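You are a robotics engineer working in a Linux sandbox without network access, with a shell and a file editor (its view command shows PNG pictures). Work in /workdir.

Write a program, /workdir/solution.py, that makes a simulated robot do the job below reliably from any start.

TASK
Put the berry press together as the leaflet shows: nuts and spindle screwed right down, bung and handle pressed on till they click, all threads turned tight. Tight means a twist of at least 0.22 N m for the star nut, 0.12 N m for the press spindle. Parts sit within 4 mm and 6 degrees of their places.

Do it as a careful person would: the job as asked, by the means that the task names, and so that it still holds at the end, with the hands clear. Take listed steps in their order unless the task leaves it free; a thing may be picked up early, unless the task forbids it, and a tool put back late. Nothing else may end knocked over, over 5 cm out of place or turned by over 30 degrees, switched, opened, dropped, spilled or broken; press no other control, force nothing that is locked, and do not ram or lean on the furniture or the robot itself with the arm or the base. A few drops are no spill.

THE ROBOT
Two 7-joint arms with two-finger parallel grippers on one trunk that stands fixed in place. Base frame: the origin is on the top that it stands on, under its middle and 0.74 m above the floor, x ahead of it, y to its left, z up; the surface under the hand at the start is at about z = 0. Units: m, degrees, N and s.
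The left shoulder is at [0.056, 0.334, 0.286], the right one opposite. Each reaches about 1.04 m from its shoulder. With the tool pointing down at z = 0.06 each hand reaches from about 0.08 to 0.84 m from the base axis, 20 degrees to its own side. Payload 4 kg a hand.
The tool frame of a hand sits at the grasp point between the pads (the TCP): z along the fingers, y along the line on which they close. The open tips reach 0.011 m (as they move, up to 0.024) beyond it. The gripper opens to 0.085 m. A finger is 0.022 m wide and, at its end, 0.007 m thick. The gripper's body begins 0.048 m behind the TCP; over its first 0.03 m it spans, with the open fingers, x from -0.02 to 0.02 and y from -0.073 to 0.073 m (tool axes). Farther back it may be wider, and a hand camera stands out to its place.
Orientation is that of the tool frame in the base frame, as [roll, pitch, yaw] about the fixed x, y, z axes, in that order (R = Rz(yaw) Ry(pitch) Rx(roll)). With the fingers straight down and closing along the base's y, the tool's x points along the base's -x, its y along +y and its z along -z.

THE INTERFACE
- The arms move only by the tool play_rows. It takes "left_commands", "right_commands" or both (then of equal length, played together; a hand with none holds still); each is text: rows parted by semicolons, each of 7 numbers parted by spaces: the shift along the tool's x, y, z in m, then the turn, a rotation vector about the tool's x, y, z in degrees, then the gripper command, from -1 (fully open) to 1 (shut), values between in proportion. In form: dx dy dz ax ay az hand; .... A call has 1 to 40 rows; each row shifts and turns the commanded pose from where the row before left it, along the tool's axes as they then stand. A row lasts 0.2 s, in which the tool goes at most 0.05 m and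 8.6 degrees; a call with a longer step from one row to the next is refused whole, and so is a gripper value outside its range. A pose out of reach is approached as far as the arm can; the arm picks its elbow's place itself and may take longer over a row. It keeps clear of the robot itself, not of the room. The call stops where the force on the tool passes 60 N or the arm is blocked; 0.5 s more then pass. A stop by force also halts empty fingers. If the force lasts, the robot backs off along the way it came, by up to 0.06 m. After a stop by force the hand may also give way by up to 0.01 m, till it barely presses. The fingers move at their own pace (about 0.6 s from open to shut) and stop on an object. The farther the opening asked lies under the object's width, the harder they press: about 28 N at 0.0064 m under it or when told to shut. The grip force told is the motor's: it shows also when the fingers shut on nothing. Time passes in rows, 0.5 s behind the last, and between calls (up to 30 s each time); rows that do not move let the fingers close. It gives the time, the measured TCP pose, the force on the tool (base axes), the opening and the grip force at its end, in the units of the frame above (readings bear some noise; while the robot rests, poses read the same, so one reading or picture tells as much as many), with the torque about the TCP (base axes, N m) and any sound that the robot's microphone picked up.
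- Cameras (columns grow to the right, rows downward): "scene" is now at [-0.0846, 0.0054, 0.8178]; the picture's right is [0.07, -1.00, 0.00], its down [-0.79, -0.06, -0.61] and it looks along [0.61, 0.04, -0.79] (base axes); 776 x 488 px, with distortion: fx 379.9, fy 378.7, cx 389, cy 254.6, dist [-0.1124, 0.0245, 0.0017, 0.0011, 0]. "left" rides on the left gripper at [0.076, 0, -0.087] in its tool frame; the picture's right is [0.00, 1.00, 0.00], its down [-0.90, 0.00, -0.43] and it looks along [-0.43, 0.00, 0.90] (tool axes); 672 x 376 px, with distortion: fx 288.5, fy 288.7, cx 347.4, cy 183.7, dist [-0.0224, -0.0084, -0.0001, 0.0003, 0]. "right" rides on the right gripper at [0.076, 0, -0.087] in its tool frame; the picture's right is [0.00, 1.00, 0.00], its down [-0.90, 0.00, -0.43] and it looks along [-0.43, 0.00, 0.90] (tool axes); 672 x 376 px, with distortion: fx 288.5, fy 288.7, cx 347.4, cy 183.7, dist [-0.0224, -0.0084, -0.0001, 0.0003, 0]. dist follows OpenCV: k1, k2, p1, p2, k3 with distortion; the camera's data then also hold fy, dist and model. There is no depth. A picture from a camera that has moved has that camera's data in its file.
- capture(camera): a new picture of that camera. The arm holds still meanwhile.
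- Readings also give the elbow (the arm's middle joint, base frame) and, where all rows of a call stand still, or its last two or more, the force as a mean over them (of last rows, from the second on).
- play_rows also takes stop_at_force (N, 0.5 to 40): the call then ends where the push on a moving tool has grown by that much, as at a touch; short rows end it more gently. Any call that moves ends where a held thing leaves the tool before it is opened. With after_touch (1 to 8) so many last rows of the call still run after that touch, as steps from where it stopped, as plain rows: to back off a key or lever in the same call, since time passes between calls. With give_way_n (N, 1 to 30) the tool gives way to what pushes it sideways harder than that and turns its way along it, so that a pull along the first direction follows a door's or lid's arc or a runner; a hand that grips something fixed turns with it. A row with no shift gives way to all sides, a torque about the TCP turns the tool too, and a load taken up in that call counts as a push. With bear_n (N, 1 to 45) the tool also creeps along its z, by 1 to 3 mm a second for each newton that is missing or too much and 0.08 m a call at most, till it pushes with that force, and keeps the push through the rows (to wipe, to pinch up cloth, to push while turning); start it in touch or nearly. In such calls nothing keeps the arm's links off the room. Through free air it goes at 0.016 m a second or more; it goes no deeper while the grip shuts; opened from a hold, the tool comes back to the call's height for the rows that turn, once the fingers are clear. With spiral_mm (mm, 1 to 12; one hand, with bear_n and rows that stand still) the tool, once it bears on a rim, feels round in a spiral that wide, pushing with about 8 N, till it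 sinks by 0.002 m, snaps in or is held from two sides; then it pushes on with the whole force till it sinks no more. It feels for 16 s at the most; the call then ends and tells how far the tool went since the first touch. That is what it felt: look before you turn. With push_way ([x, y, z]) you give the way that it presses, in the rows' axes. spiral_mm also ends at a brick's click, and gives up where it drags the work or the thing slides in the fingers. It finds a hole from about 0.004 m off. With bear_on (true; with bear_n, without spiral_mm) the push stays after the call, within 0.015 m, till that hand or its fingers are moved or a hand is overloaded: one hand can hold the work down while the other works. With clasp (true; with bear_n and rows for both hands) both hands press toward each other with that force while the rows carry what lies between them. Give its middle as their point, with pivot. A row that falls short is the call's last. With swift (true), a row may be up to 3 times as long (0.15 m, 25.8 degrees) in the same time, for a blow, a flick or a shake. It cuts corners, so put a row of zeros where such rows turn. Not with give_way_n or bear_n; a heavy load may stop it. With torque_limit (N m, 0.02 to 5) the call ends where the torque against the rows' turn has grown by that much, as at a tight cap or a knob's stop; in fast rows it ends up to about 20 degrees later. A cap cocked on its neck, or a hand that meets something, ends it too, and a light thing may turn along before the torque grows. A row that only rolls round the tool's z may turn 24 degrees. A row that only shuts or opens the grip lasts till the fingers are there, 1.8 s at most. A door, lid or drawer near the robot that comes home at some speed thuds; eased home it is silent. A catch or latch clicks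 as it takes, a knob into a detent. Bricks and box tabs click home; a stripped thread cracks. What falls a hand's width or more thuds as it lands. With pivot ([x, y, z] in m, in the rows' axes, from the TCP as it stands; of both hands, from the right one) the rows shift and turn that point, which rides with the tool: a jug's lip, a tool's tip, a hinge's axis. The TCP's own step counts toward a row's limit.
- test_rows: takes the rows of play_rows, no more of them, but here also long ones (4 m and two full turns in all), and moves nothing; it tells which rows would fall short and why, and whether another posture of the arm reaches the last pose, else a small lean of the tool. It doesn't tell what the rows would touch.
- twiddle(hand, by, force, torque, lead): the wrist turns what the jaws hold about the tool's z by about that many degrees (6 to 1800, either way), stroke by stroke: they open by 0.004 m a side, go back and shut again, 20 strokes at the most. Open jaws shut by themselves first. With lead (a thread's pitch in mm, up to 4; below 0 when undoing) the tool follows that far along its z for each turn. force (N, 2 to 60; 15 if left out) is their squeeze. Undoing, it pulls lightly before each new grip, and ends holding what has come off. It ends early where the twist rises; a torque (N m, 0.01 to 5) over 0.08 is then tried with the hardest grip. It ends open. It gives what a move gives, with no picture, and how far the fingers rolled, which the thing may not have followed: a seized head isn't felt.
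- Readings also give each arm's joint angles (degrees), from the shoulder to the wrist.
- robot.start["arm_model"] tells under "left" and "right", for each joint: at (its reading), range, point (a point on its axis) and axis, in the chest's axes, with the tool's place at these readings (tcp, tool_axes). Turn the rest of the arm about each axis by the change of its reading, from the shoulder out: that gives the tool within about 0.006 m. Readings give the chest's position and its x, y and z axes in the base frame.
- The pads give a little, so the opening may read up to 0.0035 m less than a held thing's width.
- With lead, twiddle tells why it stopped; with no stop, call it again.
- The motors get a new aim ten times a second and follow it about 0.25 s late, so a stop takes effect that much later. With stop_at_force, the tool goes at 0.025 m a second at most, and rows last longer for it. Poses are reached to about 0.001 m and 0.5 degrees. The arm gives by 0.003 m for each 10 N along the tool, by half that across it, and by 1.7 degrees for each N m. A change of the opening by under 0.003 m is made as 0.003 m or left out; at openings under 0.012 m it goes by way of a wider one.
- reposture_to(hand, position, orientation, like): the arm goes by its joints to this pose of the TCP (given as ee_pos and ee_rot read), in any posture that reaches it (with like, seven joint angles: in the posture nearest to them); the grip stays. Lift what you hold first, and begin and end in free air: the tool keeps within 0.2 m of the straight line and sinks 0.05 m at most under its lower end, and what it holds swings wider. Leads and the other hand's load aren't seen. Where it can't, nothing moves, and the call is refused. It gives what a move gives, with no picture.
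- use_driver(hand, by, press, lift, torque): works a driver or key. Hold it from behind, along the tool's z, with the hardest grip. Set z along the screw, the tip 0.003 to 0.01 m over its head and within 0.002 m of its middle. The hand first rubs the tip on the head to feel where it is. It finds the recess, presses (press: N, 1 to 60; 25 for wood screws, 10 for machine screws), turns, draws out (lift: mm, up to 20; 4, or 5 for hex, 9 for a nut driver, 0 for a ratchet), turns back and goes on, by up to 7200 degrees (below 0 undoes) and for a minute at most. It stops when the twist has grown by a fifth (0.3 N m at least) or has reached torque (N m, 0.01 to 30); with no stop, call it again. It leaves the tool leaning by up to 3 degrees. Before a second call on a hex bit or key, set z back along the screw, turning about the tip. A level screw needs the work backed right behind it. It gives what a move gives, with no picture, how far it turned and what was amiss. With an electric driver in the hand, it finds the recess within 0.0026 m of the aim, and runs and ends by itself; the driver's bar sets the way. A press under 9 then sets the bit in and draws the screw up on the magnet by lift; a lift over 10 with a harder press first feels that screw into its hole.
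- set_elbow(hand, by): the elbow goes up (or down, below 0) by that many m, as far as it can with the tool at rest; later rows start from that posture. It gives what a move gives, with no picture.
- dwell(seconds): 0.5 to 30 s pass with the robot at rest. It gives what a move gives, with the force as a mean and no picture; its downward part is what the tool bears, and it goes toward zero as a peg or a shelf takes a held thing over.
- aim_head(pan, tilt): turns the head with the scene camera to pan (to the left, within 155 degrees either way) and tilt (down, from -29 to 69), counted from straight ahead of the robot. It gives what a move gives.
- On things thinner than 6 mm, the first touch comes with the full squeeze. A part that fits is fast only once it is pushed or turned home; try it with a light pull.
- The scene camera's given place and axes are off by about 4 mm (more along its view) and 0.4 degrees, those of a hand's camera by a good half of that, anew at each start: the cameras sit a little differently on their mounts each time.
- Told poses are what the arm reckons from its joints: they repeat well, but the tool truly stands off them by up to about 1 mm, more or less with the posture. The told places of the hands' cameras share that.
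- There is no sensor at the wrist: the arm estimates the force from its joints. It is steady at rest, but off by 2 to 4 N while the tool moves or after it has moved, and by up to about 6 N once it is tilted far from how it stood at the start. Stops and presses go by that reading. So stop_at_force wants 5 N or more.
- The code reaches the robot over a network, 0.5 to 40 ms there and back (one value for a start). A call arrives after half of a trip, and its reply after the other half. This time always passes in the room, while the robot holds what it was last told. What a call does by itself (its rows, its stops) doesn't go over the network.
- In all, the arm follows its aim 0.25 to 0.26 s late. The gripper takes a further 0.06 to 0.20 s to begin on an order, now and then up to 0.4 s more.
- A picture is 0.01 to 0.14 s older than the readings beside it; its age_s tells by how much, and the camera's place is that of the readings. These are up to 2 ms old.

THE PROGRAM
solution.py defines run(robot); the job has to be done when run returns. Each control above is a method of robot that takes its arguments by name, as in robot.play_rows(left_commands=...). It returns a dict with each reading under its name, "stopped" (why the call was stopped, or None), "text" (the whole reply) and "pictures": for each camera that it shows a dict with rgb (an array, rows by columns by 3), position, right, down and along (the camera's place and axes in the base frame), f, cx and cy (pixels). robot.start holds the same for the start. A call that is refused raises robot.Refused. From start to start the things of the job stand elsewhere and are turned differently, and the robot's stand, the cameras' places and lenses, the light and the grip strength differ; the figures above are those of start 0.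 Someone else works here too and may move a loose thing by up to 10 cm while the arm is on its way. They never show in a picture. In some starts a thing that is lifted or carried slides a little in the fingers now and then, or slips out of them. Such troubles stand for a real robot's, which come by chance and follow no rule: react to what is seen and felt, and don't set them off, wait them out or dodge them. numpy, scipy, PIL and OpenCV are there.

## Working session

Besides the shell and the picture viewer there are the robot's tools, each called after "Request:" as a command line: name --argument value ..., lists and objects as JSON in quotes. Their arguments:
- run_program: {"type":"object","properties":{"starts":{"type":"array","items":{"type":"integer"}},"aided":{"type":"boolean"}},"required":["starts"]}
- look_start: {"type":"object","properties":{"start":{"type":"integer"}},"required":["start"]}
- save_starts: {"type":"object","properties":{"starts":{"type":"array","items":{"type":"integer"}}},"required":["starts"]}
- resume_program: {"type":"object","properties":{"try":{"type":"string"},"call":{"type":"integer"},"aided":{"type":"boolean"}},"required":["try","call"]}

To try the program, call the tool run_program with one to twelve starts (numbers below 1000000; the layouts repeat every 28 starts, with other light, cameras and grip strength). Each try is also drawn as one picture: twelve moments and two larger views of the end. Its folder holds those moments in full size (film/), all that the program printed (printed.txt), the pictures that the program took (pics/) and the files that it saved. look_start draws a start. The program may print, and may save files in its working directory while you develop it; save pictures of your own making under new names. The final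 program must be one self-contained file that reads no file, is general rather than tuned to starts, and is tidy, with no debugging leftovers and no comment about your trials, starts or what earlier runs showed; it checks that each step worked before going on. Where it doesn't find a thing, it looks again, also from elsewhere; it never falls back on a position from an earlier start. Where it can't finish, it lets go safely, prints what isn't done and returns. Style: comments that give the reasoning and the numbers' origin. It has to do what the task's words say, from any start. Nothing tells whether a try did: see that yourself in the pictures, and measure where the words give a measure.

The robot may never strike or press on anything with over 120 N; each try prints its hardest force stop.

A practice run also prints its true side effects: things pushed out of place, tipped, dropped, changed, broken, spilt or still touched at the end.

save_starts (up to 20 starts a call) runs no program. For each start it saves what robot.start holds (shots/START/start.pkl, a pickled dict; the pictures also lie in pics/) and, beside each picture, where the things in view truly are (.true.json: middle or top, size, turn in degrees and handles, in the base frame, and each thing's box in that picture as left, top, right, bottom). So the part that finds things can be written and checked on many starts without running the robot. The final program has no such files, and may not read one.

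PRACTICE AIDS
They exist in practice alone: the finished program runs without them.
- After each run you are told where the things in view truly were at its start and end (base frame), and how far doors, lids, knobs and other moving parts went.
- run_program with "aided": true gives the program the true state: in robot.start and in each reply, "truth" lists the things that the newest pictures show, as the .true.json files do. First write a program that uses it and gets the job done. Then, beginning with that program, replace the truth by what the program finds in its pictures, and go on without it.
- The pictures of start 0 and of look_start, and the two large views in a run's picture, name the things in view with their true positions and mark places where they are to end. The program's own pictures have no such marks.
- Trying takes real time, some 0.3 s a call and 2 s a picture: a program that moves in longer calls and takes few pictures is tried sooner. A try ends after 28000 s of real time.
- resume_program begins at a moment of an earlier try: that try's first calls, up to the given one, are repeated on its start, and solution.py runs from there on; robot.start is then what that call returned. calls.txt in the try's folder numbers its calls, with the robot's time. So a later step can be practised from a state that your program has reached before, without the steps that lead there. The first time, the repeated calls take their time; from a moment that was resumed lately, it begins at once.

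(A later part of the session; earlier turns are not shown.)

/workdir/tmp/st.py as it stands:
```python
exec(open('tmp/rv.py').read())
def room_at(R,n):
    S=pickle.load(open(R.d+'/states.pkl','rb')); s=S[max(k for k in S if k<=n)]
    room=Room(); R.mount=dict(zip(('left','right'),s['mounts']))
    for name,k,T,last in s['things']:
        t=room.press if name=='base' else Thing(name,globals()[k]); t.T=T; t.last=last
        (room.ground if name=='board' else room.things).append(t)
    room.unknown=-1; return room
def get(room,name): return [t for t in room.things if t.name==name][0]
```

```bash
cd /workdir; wc -l src/*; cat tmp/p3.py; cat tmp/jb.py; cat mk.sh
```

```text
   215 src/s1_geometry.py
   112 src/s2_parts.py
   115 src/s3_arm.py
   280 src/s4_vision.py
   409 src/s5_hand.py
   114 src/s6_find.py
   249 src/s7_plans.py
   434 src/s8_job.py
  1928 total
exec(open('tmp/jb.py').read())
job,R=job_at('036_start199',61); part=job.todo[0]
_h=handover
def handover(*a,**k):
    t=time.process_time(); r=_h(*a,**k)
    print(a[0].side,round(a[2].width*1e3),a[2].T[:3,2],a[2].T[:3,3]*1e3,len(takings(a[0].other,a[1],inverse(a[3]),a[2].width,.003)),r is not None,round(time.process_time()-t,1),flush=True)
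    return r
r=picking(job.hands,part,grips_of(BUNG),((0,seating),(100,handover),(1000,resting))); print(r[2].width)
exec(open('tmp/st.py').read())
def job_at(run,n,m=None):
    """a Job as at the attempt that began at or before call n, with the arms as after call m"""
    R=Rec(run); S=pickle.load(open(R.d+'/states.pkl','rb')); s=S[max(k for k in S if k<=n)]
    class RB: start=R.rec[0][2]
    job=Job(RB); room=job.room; parts=list(job.todo); done=parts[:len(parts)-s['todo']]; job.todo=parts[len(done):]; free=list(parts)
    for name,k,T,last in s['things']:
        kind=globals()[k]; t=room.press if name=='base' else next((p for p in free if p.kind is kind),None)
        if t in free: free.remove(t)
        t=t or Thing(name,kind); t.T=T; t.last=last
        (room.ground if name=='board' else room.things).append(t)
    room.unknown=-1
    S0=S[min(S)]; keep=[t.T for t in room.ground[1:]+room.things]
    for t,x in zip(room.ground[1:]+room.things,S0['things']): t.T=x[2]
    room.mark_area()
    for t,T in zip(room.ground[1:]+room.things,keep): t.T=T
    for p in done: room.press.shape=Shape(room.press.shape.solids+[x.moved(p.seat) for x in p.shape.solids],room.press.shape.step/MM)
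    j=m or n
    while not(isinstance(R.rec[j][2],dict) and 'left_ee_pos' in R.rec[j][2]): j-=1
    for h,mt in zip(job.hands,s['mounts']): h.read(R.rec[j][2]); h.mount=mt; h.aim=h.T
    return job,R
#!/bin/bash
cd /workdir; if [ "$1" = final ]; then cat src/s*.py > solution.py; else cat src/s*.py dev/hook.py > solution.py; fi
python -c "import ast;ast.parse(open('solution.py').read())"; wc -l solution.py
```

```bash
cd /workdir; cat src/s7_plans*
```

```text
# ---------------------------------------------------------------------------------------------------
# Planning. Costs are loose penalties on one scale: about 1 for each 4 degrees that the arm has to turn.

HOVER = 0.07  # from this far back the hand's camera has the grasp point in the middle of its picture
SWEEP = np.array([HOVER, 0.045, 0.02, 0])
STROKE = np.arange(0, 121, 8)  # a screw's first turn, enough to catch its thread


def backed(T, by):
    """Tool poses drawn back along the fingers."""
    return T @ pose(p=np.multiply.outer(by, -Z))


def crowding(clearance):
    return 5 * np.maximum(0, 15 - clearance / MM)


def added_strain(hand, postures):
    strain = hand.arm.strain(postures)
    return strain.max() - strain[0]


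class Grip:
    """A way to hold a part. T is the tool's pose in the part's frame. `contact` is a frame in the middle of the
    line that the pads touch, with its x along that line and its y along their closing."""

    def __init__(self, T, contact, width, cost):
        self.T, self.contact, self.width, self.cost = T, contact, width, cost
        self.tips = np.array(list(itertools.product((-0.011, 0.011), np.linspace(-1, 1, 4) * (width / 2 + 0.012), [tip(width)])))

    def fits(self, kind):
        """Whether the hand clears the rest of the part, coming in open and once it has closed."""
        for gap, T, least in ((self.width + 0.003, self.T, 0.0012), (self.width + SPARE, backed(self.T, SWEEP[1:]), 0.0025)):
            points = apply(inverse(T), kind.shape.points)
            fingers, body = hand_at(gap)
            if fingers.distance(points, 0.005).min() < least or body.distance(points, 0.005).min() < 0.004:
                return False
        return True


@functools.lru_cache(None)
def grips_of(kind, stretch=25):
    """The grips on each of the kind's holds: from every 15 degrees, at each depth, on each `stretch` (mm) of it."""
    grips = []
    for a, b, way, width, shaky in kind.holds:
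        line, along, width = np.linspace(a, b, round(math.dist(a, b)) + 1) * MM, unit(np.subtract(b, a)), width * MM
        # A place on the line is put on the pad, so far from its end and so far beside its middle.
        places, depths, sides = np.array([(place, *spot) for place in range(0, len(line), 2 + len(line) // 40)
                                          for spot in ((3.5, 0), (6, 0), (9, 0), (13, 0), (3.5, 7), (3.5, -7))]).T
        for closing, pitch in itertools.product((way, -way) if any(a[:2]) else (way,), range(0, 360, 15)):
            R = turn(closing, pitch) @ np.c_[np.cross(along, closing), closing, -along]
            T = pose(R, line[places.astype(int)] - np.c_[sides * MM, 0 * sides, tip(width) - depths * MM] @ R.T)
            on_pad = (apply(inverse(T), line) - Z * tip(width)) / MM
            touched = (np.abs(on_pad[..., 0]) <= 11) & (np.abs(on_pad[..., 2] + 18.7) <= 18.7)
            length = touched.sum(1)
            middles, centred = touched @ line / length[:, None], (on_pad * touched[..., None]).sum(1) / length[:, None]
            # A good grip has a long contact, well inside the pad and near the part's middle.
            cost = (200 / length - 100 / centred[:, 2] - 0.6 * centred[:, 2] + 2 * np.abs(centred[:, 0])
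                    + 0.3 * norm(middles - kind.shape.middle) / MM + shaky)
            kept = {}
            for i in np.argsort(cost):
                key = places[i] // stretch, depths[i], sides[i]
                if length[i] >= 6 and key not in kept and all(norm(T[i, :3, 3] - g.T[:3, 3]) > 1.5 * MM for g in kept.values()):
                    grip = Grip(T[i], pose(np.c_[along, closing, np.cross(along, closing)], middles[i]), width, cost[i])
                    if grip.fits(kind):
                        kept[key] = grip
            grips += kept.values()
    return grips


def seating(hand, part, grip, hold, least=0.003):
    """The best way for a hand to fit a part that it holds so, with `least` to spare round the hand:
    (cost, the part's pose in the press, a posture over it), or None."""
    if not part.lean and norm(grip.contact[:2, 3]) > 0.005:  # a push or twist has to go through the part's axis
        return None
    press, seats, width = part.press, part.seat @ part.kind.symmetries, grip.width
    leans = angle((seats @ inverse(hold))[:, :3, 2], -Z)
    seats, leans = seats[leans < part.lean + 7], leans[leans < part.lean + 7]
    rises = np.outer(np.r_[np.linspace(max(part.above(), HOVER), 0.012, 4), 0], Z)
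    found = []
    for cost, i, q in hand.ranked(shifted(press.T @ seats @ inverse(hold), rises[0]), 1.5 * leans):
        if len(found) > 7 or found and cost + 5 > min(f[0] for f in found):
            break
        path = shifted(press.T @ seats[i], rises)
        path = np.r_[path, path[-1] @ pose(turn(Z, -STROKE[5::5] * bool(part.lead)))] @ inverse(hold)
        postures = hand.along(q, path)
        if postures is not None:
            room = np.minimum(*(hand.clearance(path[:5], postures[:5], gap, None, [part], alone=True)
                                for gap in (width, width + SPARE)))
            if room.min() > least:
                found.append((cost + 2 * crowding(room).mean() + added_strain(hand, postures), seats[i], q))
    return min(found, key=lambda f: f[0], default=None)


@functools.lru_cache(None)
def seating_cost(hand, part, grip):
    """The cost of seating with a grip, or None. It is remembered for as long as one attempt lasts."""
    plan = seating(hand, part, grip, inverse(grip.T))
    return plan and plan[0]


def leeway(first, first_width, second, second_width):
    """The least distance between two hands while one comes in open, and while the other then leaves open."""
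    least = []
    for A, a, B, b in ((first, first_width, second, second_width), (second, second_width, first, first_width)):
        points = apply(inverse(A) @ backed(B, SWEEP[1:]), np.concatenate([s.points for s in hand_at(b + SPARE)]))
        least += [shape.distance(points, 0.015).min() for shape in hand_at(a)]
    return min(least)


def takings(taker, part, held, width, least):
    """Up to 12 of the other hand's grips that suit the seat and leave room for a hand at `held`:
    (cost, the symmetry that the grip is turned by, grip)."""
    costs = {grip: seating_cost(taker, part, grip) for grip in grips_of(part.kind)}
    symmetries, found = part.kind.symmetries[::3 if len(part.kind.spins) > 6 else 1], []
    for cost, grip in sorted(((cost + grip.cost, grip) for grip, cost in costs.items() if cost), key=lambda f: f[0]):
        for symmetry in symmetries:
            if len(found) < 12 and angle(held[:3, 2], (symmetry @ grip.T)[:3, 2]) > 55:  # else the wrists collide
                room = leeway(held, width, symmetry @ grip.T, grip.width)
                found += [(cost + crowding(room), symmetry, grip)] if room > least else []
    return found


def roomy(hand, part, T, extra):
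    """As Hand.ranked, but without the poses in which the arm or wrist would come within 30 mm of anything but the part."""
    options, far = hand.ranked(T, extra), Arm.RADIUS + 0.03
    if not options:
        return []
    _, chosen, postures = map(np.array, zip(*options))
    points = np.concatenate([hand.arm.spine(postures), backed(T[chosen], 0.1)[:, None, :3, 3]], 1)
    return list(itertools.compress(options, hand.room.distance(points, far, [part]).min(1) >= far))


def handover(giver, part, grip, hold, least=0.003):
    """The best way to pass a part to the other hand: (cost, the giver's pose and posture, the symmetry, the taker's
    grip and its posture as it hovers), or None."""
    taker, width, random = giver.other, grip.width, np.random.default_rng(0)
    options = takings(taker, part, inverse(hold), width, least)
    if not options:
        return None
    # They meet in front of the chest, and where a fallen part is the least likely to be lost.
    meetings = pose(Rotation.random(6000, random).as_matrix(), random.uniform((0.25, -0.3, 0.1), (0.7, 0.35, 0.34), (6000, 3)))
    meetings = meetings[meetings[:, 2, 2] < 0.2]
    meetings = meetings[giver.room.distance(meetings[:, :3, 3], 0.1, [part]) > 0.06]
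    costs, chosen, postures = map(np.array, zip(*roomy(giver, part, meetings, 100 * giver.room.risk(meetings[:, :3, 3]))))
    meetings, pairs = meetings[chosen], []
    for cost, symmetry, grip in options:
        T = meetings @ hold @ symmetry @ grip.T
        usable = np.flatnonzero(T[:, 2, 2] < 0.2)
        for total, i, q in roomy(taker, part, backed(T[usable], HOVER), costs[usable] + cost)[:20]:
            pairs.append((total, meetings[usable[i]], postures[usable[i]], symmetry, grip, q))
    for pair in sorted(pairs, key=lambda p: p[0]):
        _, meeting, posture, symmetry, grip, q = pair
        leaving, coming = backed(meeting, SWEEP[::-1]), backed(meeting @ hold @ symmetry @ grip.T, SWEEP)
        left, came = giver.along(posture, leaving), taker.along(q, coming)
        if left is None or came is None:
            continue
        giving, taking = giver.supposed(meeting, posture, width), taker.supposed(coming[-1], came[-1], grip.width)
        room = min(giver.clearance(leaving, left, width, apply(hold, part.shape.points), [part], alone=True).min(),
                   taker.clearance(coming, came, grip.width + SPARE, None, [part], alone=True).min(),
                   giving.distance(taker.arm.spine(came), 0.1).min() - Arm.RADIUS,
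                   taking.distance(giver.arm.spine(left), 0.1).min() - Arm.RADIUS)
        # The taker has to get there from its home, and the giver back to its own.
        if room > 0.02 and all(hand.supposed(*hand.home(at[6]), OPEN, other).free(hand.home(at[6])[1], at)
                               for hand, at, other in ((taker, q, giving), (giver, left[-1], taking))):
            return pair
    return None


def resting(hand, part, grip, hold):
    """The best free place to set a part down, so that it can be taken anew from straight above:
    (cost, its pose there, the posture over it), or None."""
    room, kind, radius = hand.room, part.kind, part.shape.size / 2
    spots = spots_for(room, part, part.press.T[:3, 3], 0.5, 0.025)
    rims = spots[:, None] + radius * ring(12)
    level = np.abs(room.gap(rims, 0.01, room.ground)).max(1) < 0.002  # not over a board's edge
    free = room.gap(spots + Z * 0.015, 1.0, room.placed([part, *room.ground])) - radius
    usable = level & (room.top.distance(rims).max(1) < 0) & (free > 0.01)
    if not usable.any():
        return None
    spots, free = spots[usable], free[usable]
    ease = np.min([h.arm.postures(pose(DOWN, spots + Z * 0.1))[1].min(1) for h in room.hands], 0)
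    costs = 2 * ease + crowding(free / 3) + 100 * room.risk(spots + Z * 0.2) + 150 * norm(spots - hand.T[:3, 3])
    costs += 30 * (spots[:, 2] < 0.004)  # on the bare table, wood and mirroring steel hardly show
    # The first rests are the steadiest. As a last resort the hand points straight down and the part finds its own.
    rests = [kind.lying(turn(X, tilt)) @ kind.symmetries for tilt in kind.rests]
    rests = [rest[(rest @ inverse(hold))[:, 2, 2].argmin()] for rest in rests]
    loose = kind.lying(DOWN @ hold[:3, :3])
    rests.append(shifted(loose, Z * max(0, tip(grip.width) + 0.003 - (loose @ inverse(hold))[2, 3])))
    for rank, rest in enumerate(rests):
        poses = shifted(pose(turn(Z, range(0, 360, 20)))[:, None] @ rest, spots).reshape(-1, 4, 4)
        for cost, i, q in hand.ranked(shifted(poses, Z * HOVER) @ inverse(hold), np.tile(costs, 18))[:60]:
            T = poses[i] @ inverse(hold)
            path = np.r_[shifted(T, np.outer(SWEEP, Z)), backed(T, SWEEP[::-1])]
            postures = hand.along(q, path)
            if postures is not None and approach(hand, part, path, postures, grip.width) < 70:
                return cost + 100 * rank, poses[i], q
    return None


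def approach(hand, part, path, postures, width):
    """The cost of the other things' nearness to a hand on its way to a part; infinite if it would touch any."""
    # The ground's height is known better than anything else, and a light touch on it does no harm.
    low = hand.clearance(path, postures, width + SPARE, None, [part], alone=True).min()
    if low < 0.0008:
        return np.inf
    room = hand.clearance(path, postures, width + SPARE, None, [part, *hand.room.ground], alone=True).min()
    return crowding(room) + 30 * max(0, 2.5 - low / MM) if room > 0.003 else np.inf


def picking(hands, part, grips, sequels):
    """The best way to take a part up: (hand, symmetry, grip, posture as it hovers), or None.

    `sequels` lists what may follow (seating, handover, resting), each with a cost for the time and risk that it adds.
    """
    symmetries = part.kind.symmetries
    T = (part.T @ symmetries)[:, None] @ np.stack([g.T for g in grips])
    leans, room = angle(T[..., :3, 2], -Z), hands[0].room
    usable = (leans < 92) & (room.gap(apply(T, np.stack([g.tips for g in grips])), 0.01, room.placed([part])).min(-1) > 0.0008)
    which, T, options = np.argwhere(usable), T[usable], []
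    costs = leans[usable] ** 2 / 50 + np.array([g.cost for g in grips])[which[:, 1]]
    for hand in hands:
        # What has been tried before is less likely to work than something new.
        again = sum(40.0 * (np.einsum("nij,ij->n", T[:, :3, :3], R) > 2.8) for tried, R in part.tried if tried is hand)
        options += [(*option, hand) for option in hand.ranked(backed(T, HOVER), costs + again)]
    options.sort(key=lambda option: option[0])
    least, best = np.inf, None
    for penalty, sequel in sequels:
        onward = {}
        for cost, i, q, hand in options:
            grip = grips[which[i, 1]]
            if penalty + cost + 30 > least or sum(map(bool, onward.values())) > (8 if sequel is seating else 2):
                break
            if sequel is seating and (hand, grip) not in onward:
                onward[hand, grip] = seating(hand, part, grip, inverse(grip.T))
            if onward.get((hand, grip), True) is None:
                continue
            path = np.r_[backed(T[i], SWEEP), shifted(T[i], np.outer((0.03, 0.06), Z))]
            postures = hand.along(q, path)
            cost += np.inf if postures is None else (
                approach(hand, part, path, postures, grip.width) + added_strain(hand, postures))
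            if penalty + cost + 30 < least:
                if (hand, grip) not in onward:
                    onward[hand, grip] = sequel(hand, part, grip, inverse(grip.T))
                if onward[hand, grip] and penalty + cost + onward[hand, grip][0] < least:
                    least, best = penalty + cost + onward[hand, grip][0], (hand, symmetries[which[i, 0]], grip, q)
    return best
```

```bash
cd /workdir; cat src/s8_job*
```

```text
# ---------------------------------------------------------------------------------------------------
# The job.

TOUCH = 7  # N: well over the 4 N by which the force reading is off in motion


class Job:
    def __init__(self, robot):
        self.robot, self.room = robot, Room()
        left, right = self.hands = [Hand(robot, self.room, side) for side in ("left", "right")]
        left.other, right.other = right, left
        self.press = press = self.room.press
        rods = (ROD / MM, 0), (-ROD / MM, 0)
        # The leaflet's steps. The twists are well over the 0.22 and 0.12 N m asked for, since the arm only
        # estimates them, and well under the 0.7 N m at which the loose base turns along.
        self.todo = [Part("bung", BUNG, press, OUTLET[:2] / MM, 28, 35, 42, lean=0, snaps=True),
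                     Part("drain plate", PLATE, press, (0, 0), 22, 22, 42),
                     Part("basket", BASKET, press, (0, 0), 28.5, 28.5, 32),
                     Part("ram", RAM, press, (0, 0), 52.5, 52.5, 113.5),
                     *(Part("sleeve", SLEEVE, press, rod, 18, 18, 177) for rod in rods),
                     Part("yoke", YOKE, press, (0, 0), 150, 150, 177),
                     *(Part("star nut", NUT, press, rod, 166, 174.6, 177, lean=0, lead=1.5, twist=0.36) for rod in rods),
                     Part("spindle", SPINDLE, press, (0, 0), 144, 165.6, 172, lean=0, lead=4, twist=0.24),
                     Part("handle", HANDLE, press, (0, 0), 220, 225, 236, lean=0, snaps=True)]

    # Looking

    def look(self, target, distance, earlier=()):
        """A picture by the nearer of the empty hands, in a list that is empty if neither gets there."""
        for hand in sorted((h for h in self.hands if not h.load), key=lambda h: norm(h.arm.shoulder - target)):
            hand.get_room()
            view = hand.look(target, distance, earlier)
            if view:
                return [view]
        return []

    def site(self, centre, radius, count):
        """Pictures of a place from several sides, with the place: (views, centre, radius)."""
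        views = []
        for _ in range(count):
            views += self.look(centre, 0.2 + 0.6 * radius, views)
        return views, centre, radius

    def find(self, thing, sites):
        """Sets a thing's pose, if it is at one of the sites. A doubtful match gets a closer look."""
        thing.T, score, T, views = None, 0, None, []
        for site in sites:
            if site[0] and score < SURE:
                score, T, views = max((score, T, views), (*search(self.room, thing, *site), site[0]), key=lambda fit: fit[0])
        for _ in range(2):
            if DOUBTFUL < score < SURE:
                middle = apply(T, thing.shape.middle)[0]
                views = self.look(middle, 0.16 + 0.6 * thing.shape.size, views) + views[:2]
                score, T = search(self.room, thing, views, middle, 6 * thing.kind.grain)
        thing.T = T if score > FOUND else None
        return score > FOUND

    def locate(self, thing, hint, places=40):
        """Looks for a thing round a point, and then at more places all over the work area, the nearest first."""
        if thing in self.todo and norm((thing.home() - hint)[:2]) < 0.12:  # it may have fallen into its seat
            score, T = fit_seated(self.room, thing, self.site(thing.home(), thing.shape.size, 3)[0])
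            if score > FOUND:
                thing.T = T
                return True
        hint = np.array([hint[0], hint[1], 0.02])
        grid = hint + np.mgrid[-5:6, -5:6, 0:1].reshape(3, -1).T * 0.16
        grid = grid[(self.room.area.distance(grid) < -0.08) & (norm(grid) > 0.22) & (grid[:, 0] > 0.1)]  # not on the trunk
        centres = [hint] + sorted(grid[norm(grid - hint) > 0.01], key=lambda centre: norm(centre - hint))[:places]
        return any(self.find(thing, [self.site(centre, 0.15 + thing.shape.size / 4, 3 if centre is hint else 2)])
                   for centre in centres)

    def survey(self):
        """Calibrates the hands' cameras and finds everything, the tall things first."""
        room, press = self.room, self.press
        boards, middle = [Thing("board", BOARD) for _ in range(2)], np.array([0.5, 0, 0])
        overview = [hand.picture() for hand in self.hands]
        for hand, first in zip(self.hands, overview[:]):
            hand.get_room()
            overview.append(hand.look(middle + 0.1 * hand.arm.outward * Y, 0.5) or hand.picture())
            hand.mount = fit_mount([first, overview[-1]])
        self.hands[0].get_room()
        overview += [View(reply["pictures"]["scene"]) for reply in (self.robot.start, self.robot.capture(camera="scene"))]
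        room.things += [Thing("leaflet", LEAFLET), press]
        room.ground += boards
        for thing in room.things + boards:
            if not self.find(thing, [(overview, middle, 0.6)]) and not self.locate(thing, middle):
                raise Trouble(f"the {thing.name} is nowhere to be seen")
        room.unknown = 0.16  # a sleeve that stands on a board
        room.mark_area()

        sites = [self.site(board.T[:3, 3], 0.3, 3) for board in boards]
        # The pads alone can't tell a camera's turn from its shift; the base seen from several sides can.
        views = []
        for hand in self.hands:
            hand.get_room()
            own = []
            for _ in range(3):
                own += filter(None, [hand.look(press.T[:3, 3] + 0.02 * Z, 0.3, own)])
            views += own
        if not self.find(press, [(views, press.middle(), 0.12)]):
            raise Trouble("the base isn't where it was seen")
        for _ in range(3):
            for hand in {view.hand for view in views}:
                hand.mount = fit_mount([view for view in views if view.hand is hand], [press])
            press.T = refine(press.shape, press.T, views, spread_of((2, 2, 0.3), (0.05, 0.05, 1)), room.in_sight(press))
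        for thing in room.placed([room.ground[0], press]):
            thing.T = fit_lying(room, thing, thing.T, views + sites[0][0] + sites[1][0], 0.1)[1]

        # Large and plain things first: a small model may fit on a piece of a larger thing, but not the reverse.
        order = BASKET, PLATE, RAM, YOKE, SLEEVE, NUT, HANDLE, TALL_HOLDER, LOW_HOLDER, SPINDLE, BUNG
        holders, hint = [Thing("holder", TALL_HOLDER), Thing("holder", LOW_HOLDER)], middle
        for thing in sorted(self.todo + holders, key=lambda thing: order.index(thing.kind)):
            room.things.append(thing)
            sites.sort(key=lambda site: norm(site[1] - hint))
            # A part that doesn't show now may be hidden by another, and is sought further when its turn comes.
            if self.find(thing, sites) or thing in self.todo and self.locate(thing, hint, 4):
                hint = thing.middle()
            thing.last = hint
        room.unknown = -1.0
        room.mark_area()

    # Handling

    def confirm(self, hand, part):
        """Refits a part by a picture from just before it; it may have been moved, or been seen wrongly from afar."""
        view, others = hand.picture(), self.room.in_sight(part)
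        T = refine(part.shape, part.T, [view], spread_of((2, 2, 0.7), (1.5, 1.5, 6)), others, (9, 6, 4, 2, 2))
        score, part.last = support(part, T, [view], others), part.middle()
        rival, R = search(self.room, part, [view], part.last, 0.012 if score > FOUND else 0.04)
        if score > max(DOUBTFUL, rival - 0.1) or rival > DOUBTFUL and apart(part.kind, T, R) < 0.005:
            part.T = T
            return
        part.T = R if rival > SURE else None
        raise Trouble("it doesn't lie as it was seen before")

    def reach_in(self, hand, part, grip, T):
        """Goes straight in with the open hand and closes it on a part at pose T; backs out if that fails."""
        goal = T @ grip.T
        try:
            hand.glide(backed(goal, 0.05))
            if hand.glide(goal, 0.004, stop_at_force=TOUCH)["stopped"]:
                if norm(hand.T[:3, 3] - goal[:3, 3]) > 0.004:
                    raise Trouble("the fingers have met something on their way to it")
                hand.glide(backed(hand.aim, 0.001))
            hand.close_on(part, grip)
        except Trouble:
            hand.let_go(grip.width)
            hand.glide(backed(goal, HOVER))
            raise

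    def grasp(self, part, sequels):
        """Closes the best suited hand on a part that lies somewhere, and returns that hand."""
        plan = (picking(self.hands, part, grips_of(part.kind), sequels)
                or picking(self.hands, part, grips_of(part.kind, 5), sequels))
        if plan is None:
            part.last, part.T = part.middle(), None
            raise Trouble("no hand can get at it")
        hand, symmetry, grip, q = plan
        part.T = part.T @ symmetry
        hover = backed(part.T @ grip.T, HOVER)
        part.tried.append((hand, hover[:3, :3]))
        hand.get_room()
        hand.set_gap(grip.width + SPARE)
        hand.travel(hover, q)
        self.confirm(hand, part)
        T, part.T = part.T, None
        self.reach_in(hand, part, grip, T)
        if part.kind is SLEEVE and abs(T[2, 2]) > 0.9 and part.offset(T)[0] > 0.01:
            self.room.things.append(Thing("peg", PEG, pose(p=apply(T, part.shape.middle)[0] - part.shape.middle)))
        return hand

    def clear_of_press(self, hand):
        """Draws a hand straight up, if it is down between the press's parts."""
        points = np.r_[hand_at(hand.gap)[0].points, hand.carried() if hand.load else np.zeros((0, 3))]
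        rise = self.press.shape.high[2] + 0.02 - apply(hand.T, points)[:, 2].min()
        if rise > 0.01 and norm((hand.T[:3, 3] - self.press.T[:3, 3])[:2]) < 0.11:
            hand.glide(shifted(hand.aim, rise * Z), 0.005, stop_at_force=20)

    def refit_hold(self, hand, side=None):
        """Takes a picture, and by it how the part sits in the fingers. If that is in doubt, the other hand's camera
        has a look from the `side` too; if the part has slid, what was planned for the old hold is given up."""
        part, before, view = hand.load, hand.hold, hand.picture()
        hold = None if side or hand.unsure else track_held(hand, view)
        if hold is None:
            # The best second view is from behind the hand, between the fingers and across the first.
            middle, sight = apply(hand.T @ before, part.shape.middle)[0], hand.T[:3, :3] @ unit((1, 0, 0.6))
            second = side or hand.other.look(middle, 0.15 + 0.4 * part.shape.size, [view], sight)
            score, hold = fit_held(hand, [view, second] if second else [view])
            if not side:
                T, q = hand.T, hand.q
                hand.get_room()
                if norm(hand.T[:3, 3] - T[:3, 3]) > 0.005:  # it had to make way
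                    hand.travel(T, q)
                    view = hand.picture()
            hand.check_load()
            hold = hold if score > DOUBTFUL else before
        hand.hold, hand.unsure = hold, False
        if angle(hold[:3, 2], before[:3, 2]) > 4 or norm(((hold - before) @ hand.grip.contact)[:3, 3]) > 0.003:
            raise Slid("it has slid in the fingers")
        return view

    def pass_over(self, giver, plan):
        _, meeting, posture, symmetry, grip, q = plan
        taker, part, width = giver.other, giver.load, giver.grip.width
        giver.get_room()
        giver.travel(meeting, posture)
        self.refit_hold(giver)
        taker.set_gap(grip.width + SPARE)
        taker.travel(backed(giver.T @ giver.hold @ symmetry @ grip.T, HOVER), q)
        side = taker.picture()
        self.refit_hold(giver, side)
        # Each arm is off by up to 1 mm, so the taker goes by its own camera.
        T = refine(part.shape, giver.T @ giver.hold @ symmetry, [side], spread_of(1.2, 1), giver.shapes())
        if leeway(giver.T, width, giver.T @ giver.hold @ symmetry @ grip.T, grip.width) < 0.001:
            raise Slid("it has slid in the fingers")
        self.reach_in(taker, part, grip, T)
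        giver.let_go(width)
        giver.glide(backed(giver.aim, HOVER), 0.01)
        taker.get_room()

    def put_down(self, hand):
        part, width = hand.load, hand.grip.width
        plan = resting(hand, part, hand.grip, hand.hold)
        if plan is None:
            raise Trouble("there is no place to set it down")
        _, T, q = plan
        hand.get_room()
        hand.travel(shifted(T, HOVER * Z) @ inverse(hand.hold), q)
        self.refit_hold(hand)
        hand.glide(shifted(T, -0.003 * Z) @ inverse(hand.hold), 0.002, stop_at_force=TOUCH)
        hand.let_go(width)
        part.T = T
        hand.glide(backed(hand.aim, HOVER), 0.01)

    def fetch(self, part):
        """Gets a part into a hand that can fit it, and returns that hand with its seating."""
        for _ in range(4):
            hand = next((hand for hand in self.hands if hand.load), None)
            if hand is None:
                hand = self.grasp(part, ((0, seating), (100, handover), (1000, resting)))
                hand.glide(shifted(hand.aim, 0.06 * Z), 0.005, stop_at_force=20)  # clear of a peg or holder
                self.clear_of_press(hand)
            self.refit_hold(hand)
            # The real hold is a little off the planned one; a plan isn't given up for that.
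            if plan := seating(hand, part, hand.grip, hand.hold, least=0.0015):
                return hand, plan
            if plan := handover(hand, part, hand.grip, hand.hold, least=0.002):
                self.pass_over(hand, plan)
            else:
                self.put_down(hand)
        raise Trouble("no grip on it suits its seat")

    # Fitting

    def refit_press(self, hand, view):
        """Refits the press, which may have crept or been moved, in the picture that also shows the part."""
        press = self.press
        others = self.room.in_sight(press) + [(hand.load.shape, hand.T @ hand.hold)]
        T = refine(press.shape, press.T, [view], spread_of((2, 2, 0.3), (0.05, 0.05, 1)), others)
        if support(press, T, [view], others) > DOUBTFUL:
            press.T = T
            return
        self.clear_of_press(hand)
        T = press.T
        if not self.locate(press, press.middle()):
            press.T = T
        raise Trouble("the press isn't where it was")

    def insert(self, hand, plan):
        """Brings the part over its seat and down until it rests there; checks by the depth that it went in."""
        part, press, (_, seat, q) = hand.load, self.press, plan

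        def tool(rise):
            return shifted(press.T @ seat, rise * Z) @ inverse(hand.hold)

        def blocked():
            # A stop by force leaves the hand up to 4 mm short. That is too coarse for the push fits, whose rims are low.
            T, slack = (hand.press(16), 0.0012) if part.snaps else (hand.T, 0.004)
            return part.offset(T @ hand.hold)[1] > part.touch + slack and not hand.snapped

        hand.get_room()
        hand.travel(tool(part.above()), q)
        for rise in part.above(), part.entry + 0.012:
            hand.glide(tool(rise), 0.005, stop_at_force=10)
            self.refit_press(hand, self.refit_hold(hand))
        hand.glide(tool(part.entry + 0.01))
        hand.snapped = False
        hand.glide(tool(-0.004), 0.002, stop_at_force=TOUCH)
        while blocked():  # it feels for the way in, and goes on for as long as it sinks
            height = hand.T[2, 3]
            hand.push(8, spiral_mm=4)
            if not blocked():
                break
            if hand.T[2, 3] > height - 0.004:
                raise Trouble("it doesn't go in")
            hand.glide(shifted(hand.aim, Z * (tool(-0.004) - hand.aim)[2, 3]), 0.002, stop_at_force=TOUCH)

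    def press_home(self, hand):
        """Pushes until the part snaps in. Push fits take up to 30 N, and friction and the arm's reckoning add to that."""
        part = hand.load
        hand.press(36)
        if not hand.snapped:  # from about 25 N on it slides between the pads, so the shut finger tips push on its top
            top = part.home() + Z * (part.shape.high[2] / 2 + tip(0))
            top = pose(swing(hand.T[:3, 2], -Z) @ hand.T[:3, :3], top)
            hand.let_go(hand.grip.width)
            hand.glide(shifted(top, Z * (part.entry + 0.008)), 0.005)
            hand.set_gap(0)
            hand.glide(shifted(top, -0.006 * Z), 0.002, stop_at_force=TOUCH)
            hand.press(44)
            hand.glide(shifted(hand.aim, 0.008 * Z))
        part.clicked = hand.snapped
        if not part.clicked:
            raise Trouble("it doesn't click")

    def screw_home(self, hand, started):
        """Starts the thread while the part is still held, then turns it by strokes until it is tight."""
        part, grip = hand.load, hand.grip
        height, turned, stops = min(part.offset(hand.T @ hand.hold)[1], part.touch), 0, 0
        if not started:  # the first stroke goes round the part's axis, which may lie beside the tool's
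            hand.push(4)
            hand.play(rows_along(hand.hold @ pose(turn(Z, -STROKE)) @ inverse(hand.hold)), bear_n=4)
            height, turned = part.touch, STROKE[-1]
        hand.let_go(grip.width)
        pitch = part.lead * MM / 360
        while stops < 2:  # a second stop shows that the first was no false alarm
            if not stops and turned > part.touch / pitch + 1080:
                raise Trouble("it turns without getting tight")
            # The hand drifts as it twiddles, so it is set on the thread's axis anew before each go.
            T, place = hand.T @ inverse(grip.T), (self.press.T @ part.seat)[:3, 3] + Z * max(0, height - turned * pitch)
            hand.glide(pose(swing(T[:3, 2], Z) @ T[:3, :3], place) @ grip.T)
            reply = hand.twiddle(60 if stops else 720, part.twist, part.lead)
            turned += reply["fingers rolled"]
            if "on nothing" in reply["text"]:
                raise Trouble("it is gone from between the fingers")
            stops = stops + 1 if "twist at the wrist rose" in reply["text"] else 0
        if turned * pitch < 0.6 * height - 0.001:
            hand.twiddle(-turned - 120, part.twist, -part.lead)
            raise Trouble("its thread has bound early")

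    def verify(self, part, views):
        """Checks in pictures that a part is home, and makes it a piece of the press."""
        press, part.last = self.press, part.home()
        for again in (True, True, False):
            score, T = fit_seated(self.room, part, views)
            sideways, height, tilt = part.offset(T)
            if score > DOUBTFUL and max(sideways, abs(height)) < 0.003 and tilt < 5:
                placed = pose(turn(Z, math.degrees(math.atan2(*(inverse(press.T) @ T)[1::-1, 0]))), part.seat[:3, 3])
                press.shape = Shape(press.shape.solids + [solid.moved(placed) for solid in part.shape.solids], press.shape.step / MM)
                part.T = None
                return
            if again:
                views = views + self.look(apply(T, part.shape.middle)[0], 0.2 + part.shape.size, views)
        part.T = T if score > FOUND else None
        raise Trouble("it doesn't show in its seat")

    def attempt(self, part):
        """One go at a step, from whatever state an earlier one has left."""
        seating_cost.cache_clear()
        started = False
        if not any(hand.load for hand in self.hands):
            if part.T is None and not self.locate(part, part.last):
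                raise Missing("it is nowhere to be seen")
            sideways, height, tilt = part.offset(part.T)
            started = sideways < 0.004 and height < part.touch + 0.003 and tilt < 10
        if started and not (part.lead or part.snaps and not part.clicked):
            return self.verify(part, self.site(part.middle(), 0.1, 2)[0])
        if started:
            hand = self.grasp(part, ((0, seating),))
            hand.snapped = False
        else:
            hand, plan = self.fetch(part)
            self.insert(hand, plan)
        part.last, width = part.home(), hand.grip.width
        try:
            if part.snaps:
                self.press_home(hand)
            elif part.lead:
                self.screw_home(hand, started)
        finally:
            hand.let_go(width)
            hand.glide(shifted(hand.aim, HOVER * Z), 0.01)
            part.T = self.press.T @ part.seat  # so that the arms keep clear of it, whatever has happened
        view = hand.picture()
        self.clear_of_press(hand)
        self.verify(part, [view])

    def install(self, part):
        """Tries a step until it works. To plan anew for a slid part costs little, so that counts as a third of a try."""
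        tries = 0
        while tries < 12:
            try:
                return self.attempt(part)
            except Trouble as trouble:
                print(f"The {part.name}: {trouble}.")
                tries += 1 / 3 if isinstance(trouble, Slid) else 1
                for hand in self.hands:
                    hand.unsure = not isinstance(trouble, Slid)
                    with contextlib.suppress(Trouble):
                        self.clear_of_press(hand)
        raise Missing("it fails again and again")

    def finish(self):
        """Sets down what is still held, if need be right where the hand is, and takes the hands away."""
        for hand in self.hands * 3:
            with contextlib.suppress(Trouble):
                if hand.load:
                    self.clear_of_press(hand)
                    self.put_down(hand)
        for hand in self.hands:
            with contextlib.suppress(Trouble):
                if hand.load:
                    start = hand.aim
                    hand.glide(shifted(start, -start[2, 3] * Z), 0.004, stop_at_force=TOUCH)
                    hand.let_go(hand.gap)
                    hand.glide(start, 0.01)
        for hand in self.hands * 2:  # one may be in the other's way at first
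            with contextlib.suppress(Trouble):
                hand.park()


def run(robot):
    job = Job(robot)
    try:
        job.survey()
        while job.todo:
            job.install(job.todo[0])
            del job.todo[0]
        print("The press is put together.")
    except (Trouble, Missing) as reason:
        print(f"Stopped: {reason}. Not fitted: {', '.join(part.name for part in job.todo)}.")
    finally:
        job.finish()
```

```bash
cd /workdir; export OMP_NUM_THREADS=1 OPENBLAS_NUM_THREADS=1; ./mk.sh; time python tmp/p3.py > tmp/p3.out; wc -l tmp/p3.out; grep -v "^[a-z]* 36 " tmp/p3.out | head -40; diff dev/src_035/s7* src/s7*
```

```text
2054 solution.py
103 tmp/p3.out
0.036000000000000004
125a126,135
> def roomy(hand, part, T, extra):
>     """As Hand.ranked, but without the poses in which the arm or wrist would come within 30 mm of anything but the part."""
>     options, far = hand.ranked(T, extra), Arm.RADIUS + 0.03
>     if not options:
>         return []
>     _, chosen, postures = map(np.array, zip(*options))
>     points = np.concatenate([hand.arm.spine(postures), backed(T[chosen], 0.1)[:, None, :3, 3]], 1)
>     return list(itertools.compress(options, hand.room.distance(points, far, [part]).min(1) >= far))
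> 
> 
137c147
<     costs, chosen, postures = map(np.array, zip(*giver.ranked(meetings, 100 * giver.room.risk(meetings[:, :3, 3]))))
---
>     costs, chosen, postures = map(np.array, zip(*roomy(giver, part, meetings, 100 * giver.room.risk(meetings[:, :3, 3]))))
142c152
<         for total, i, q in taker.ranked(backed(T[usable], HOVER), costs[usable] + cost)[:40]:
---
>         for total, i, q in roomy(taker, part, backed(T[usable], HOVER), costs[usable] + cost)[:20]:
real	0m15.911s
user	0m15.769s
sys	0m0.097s
```

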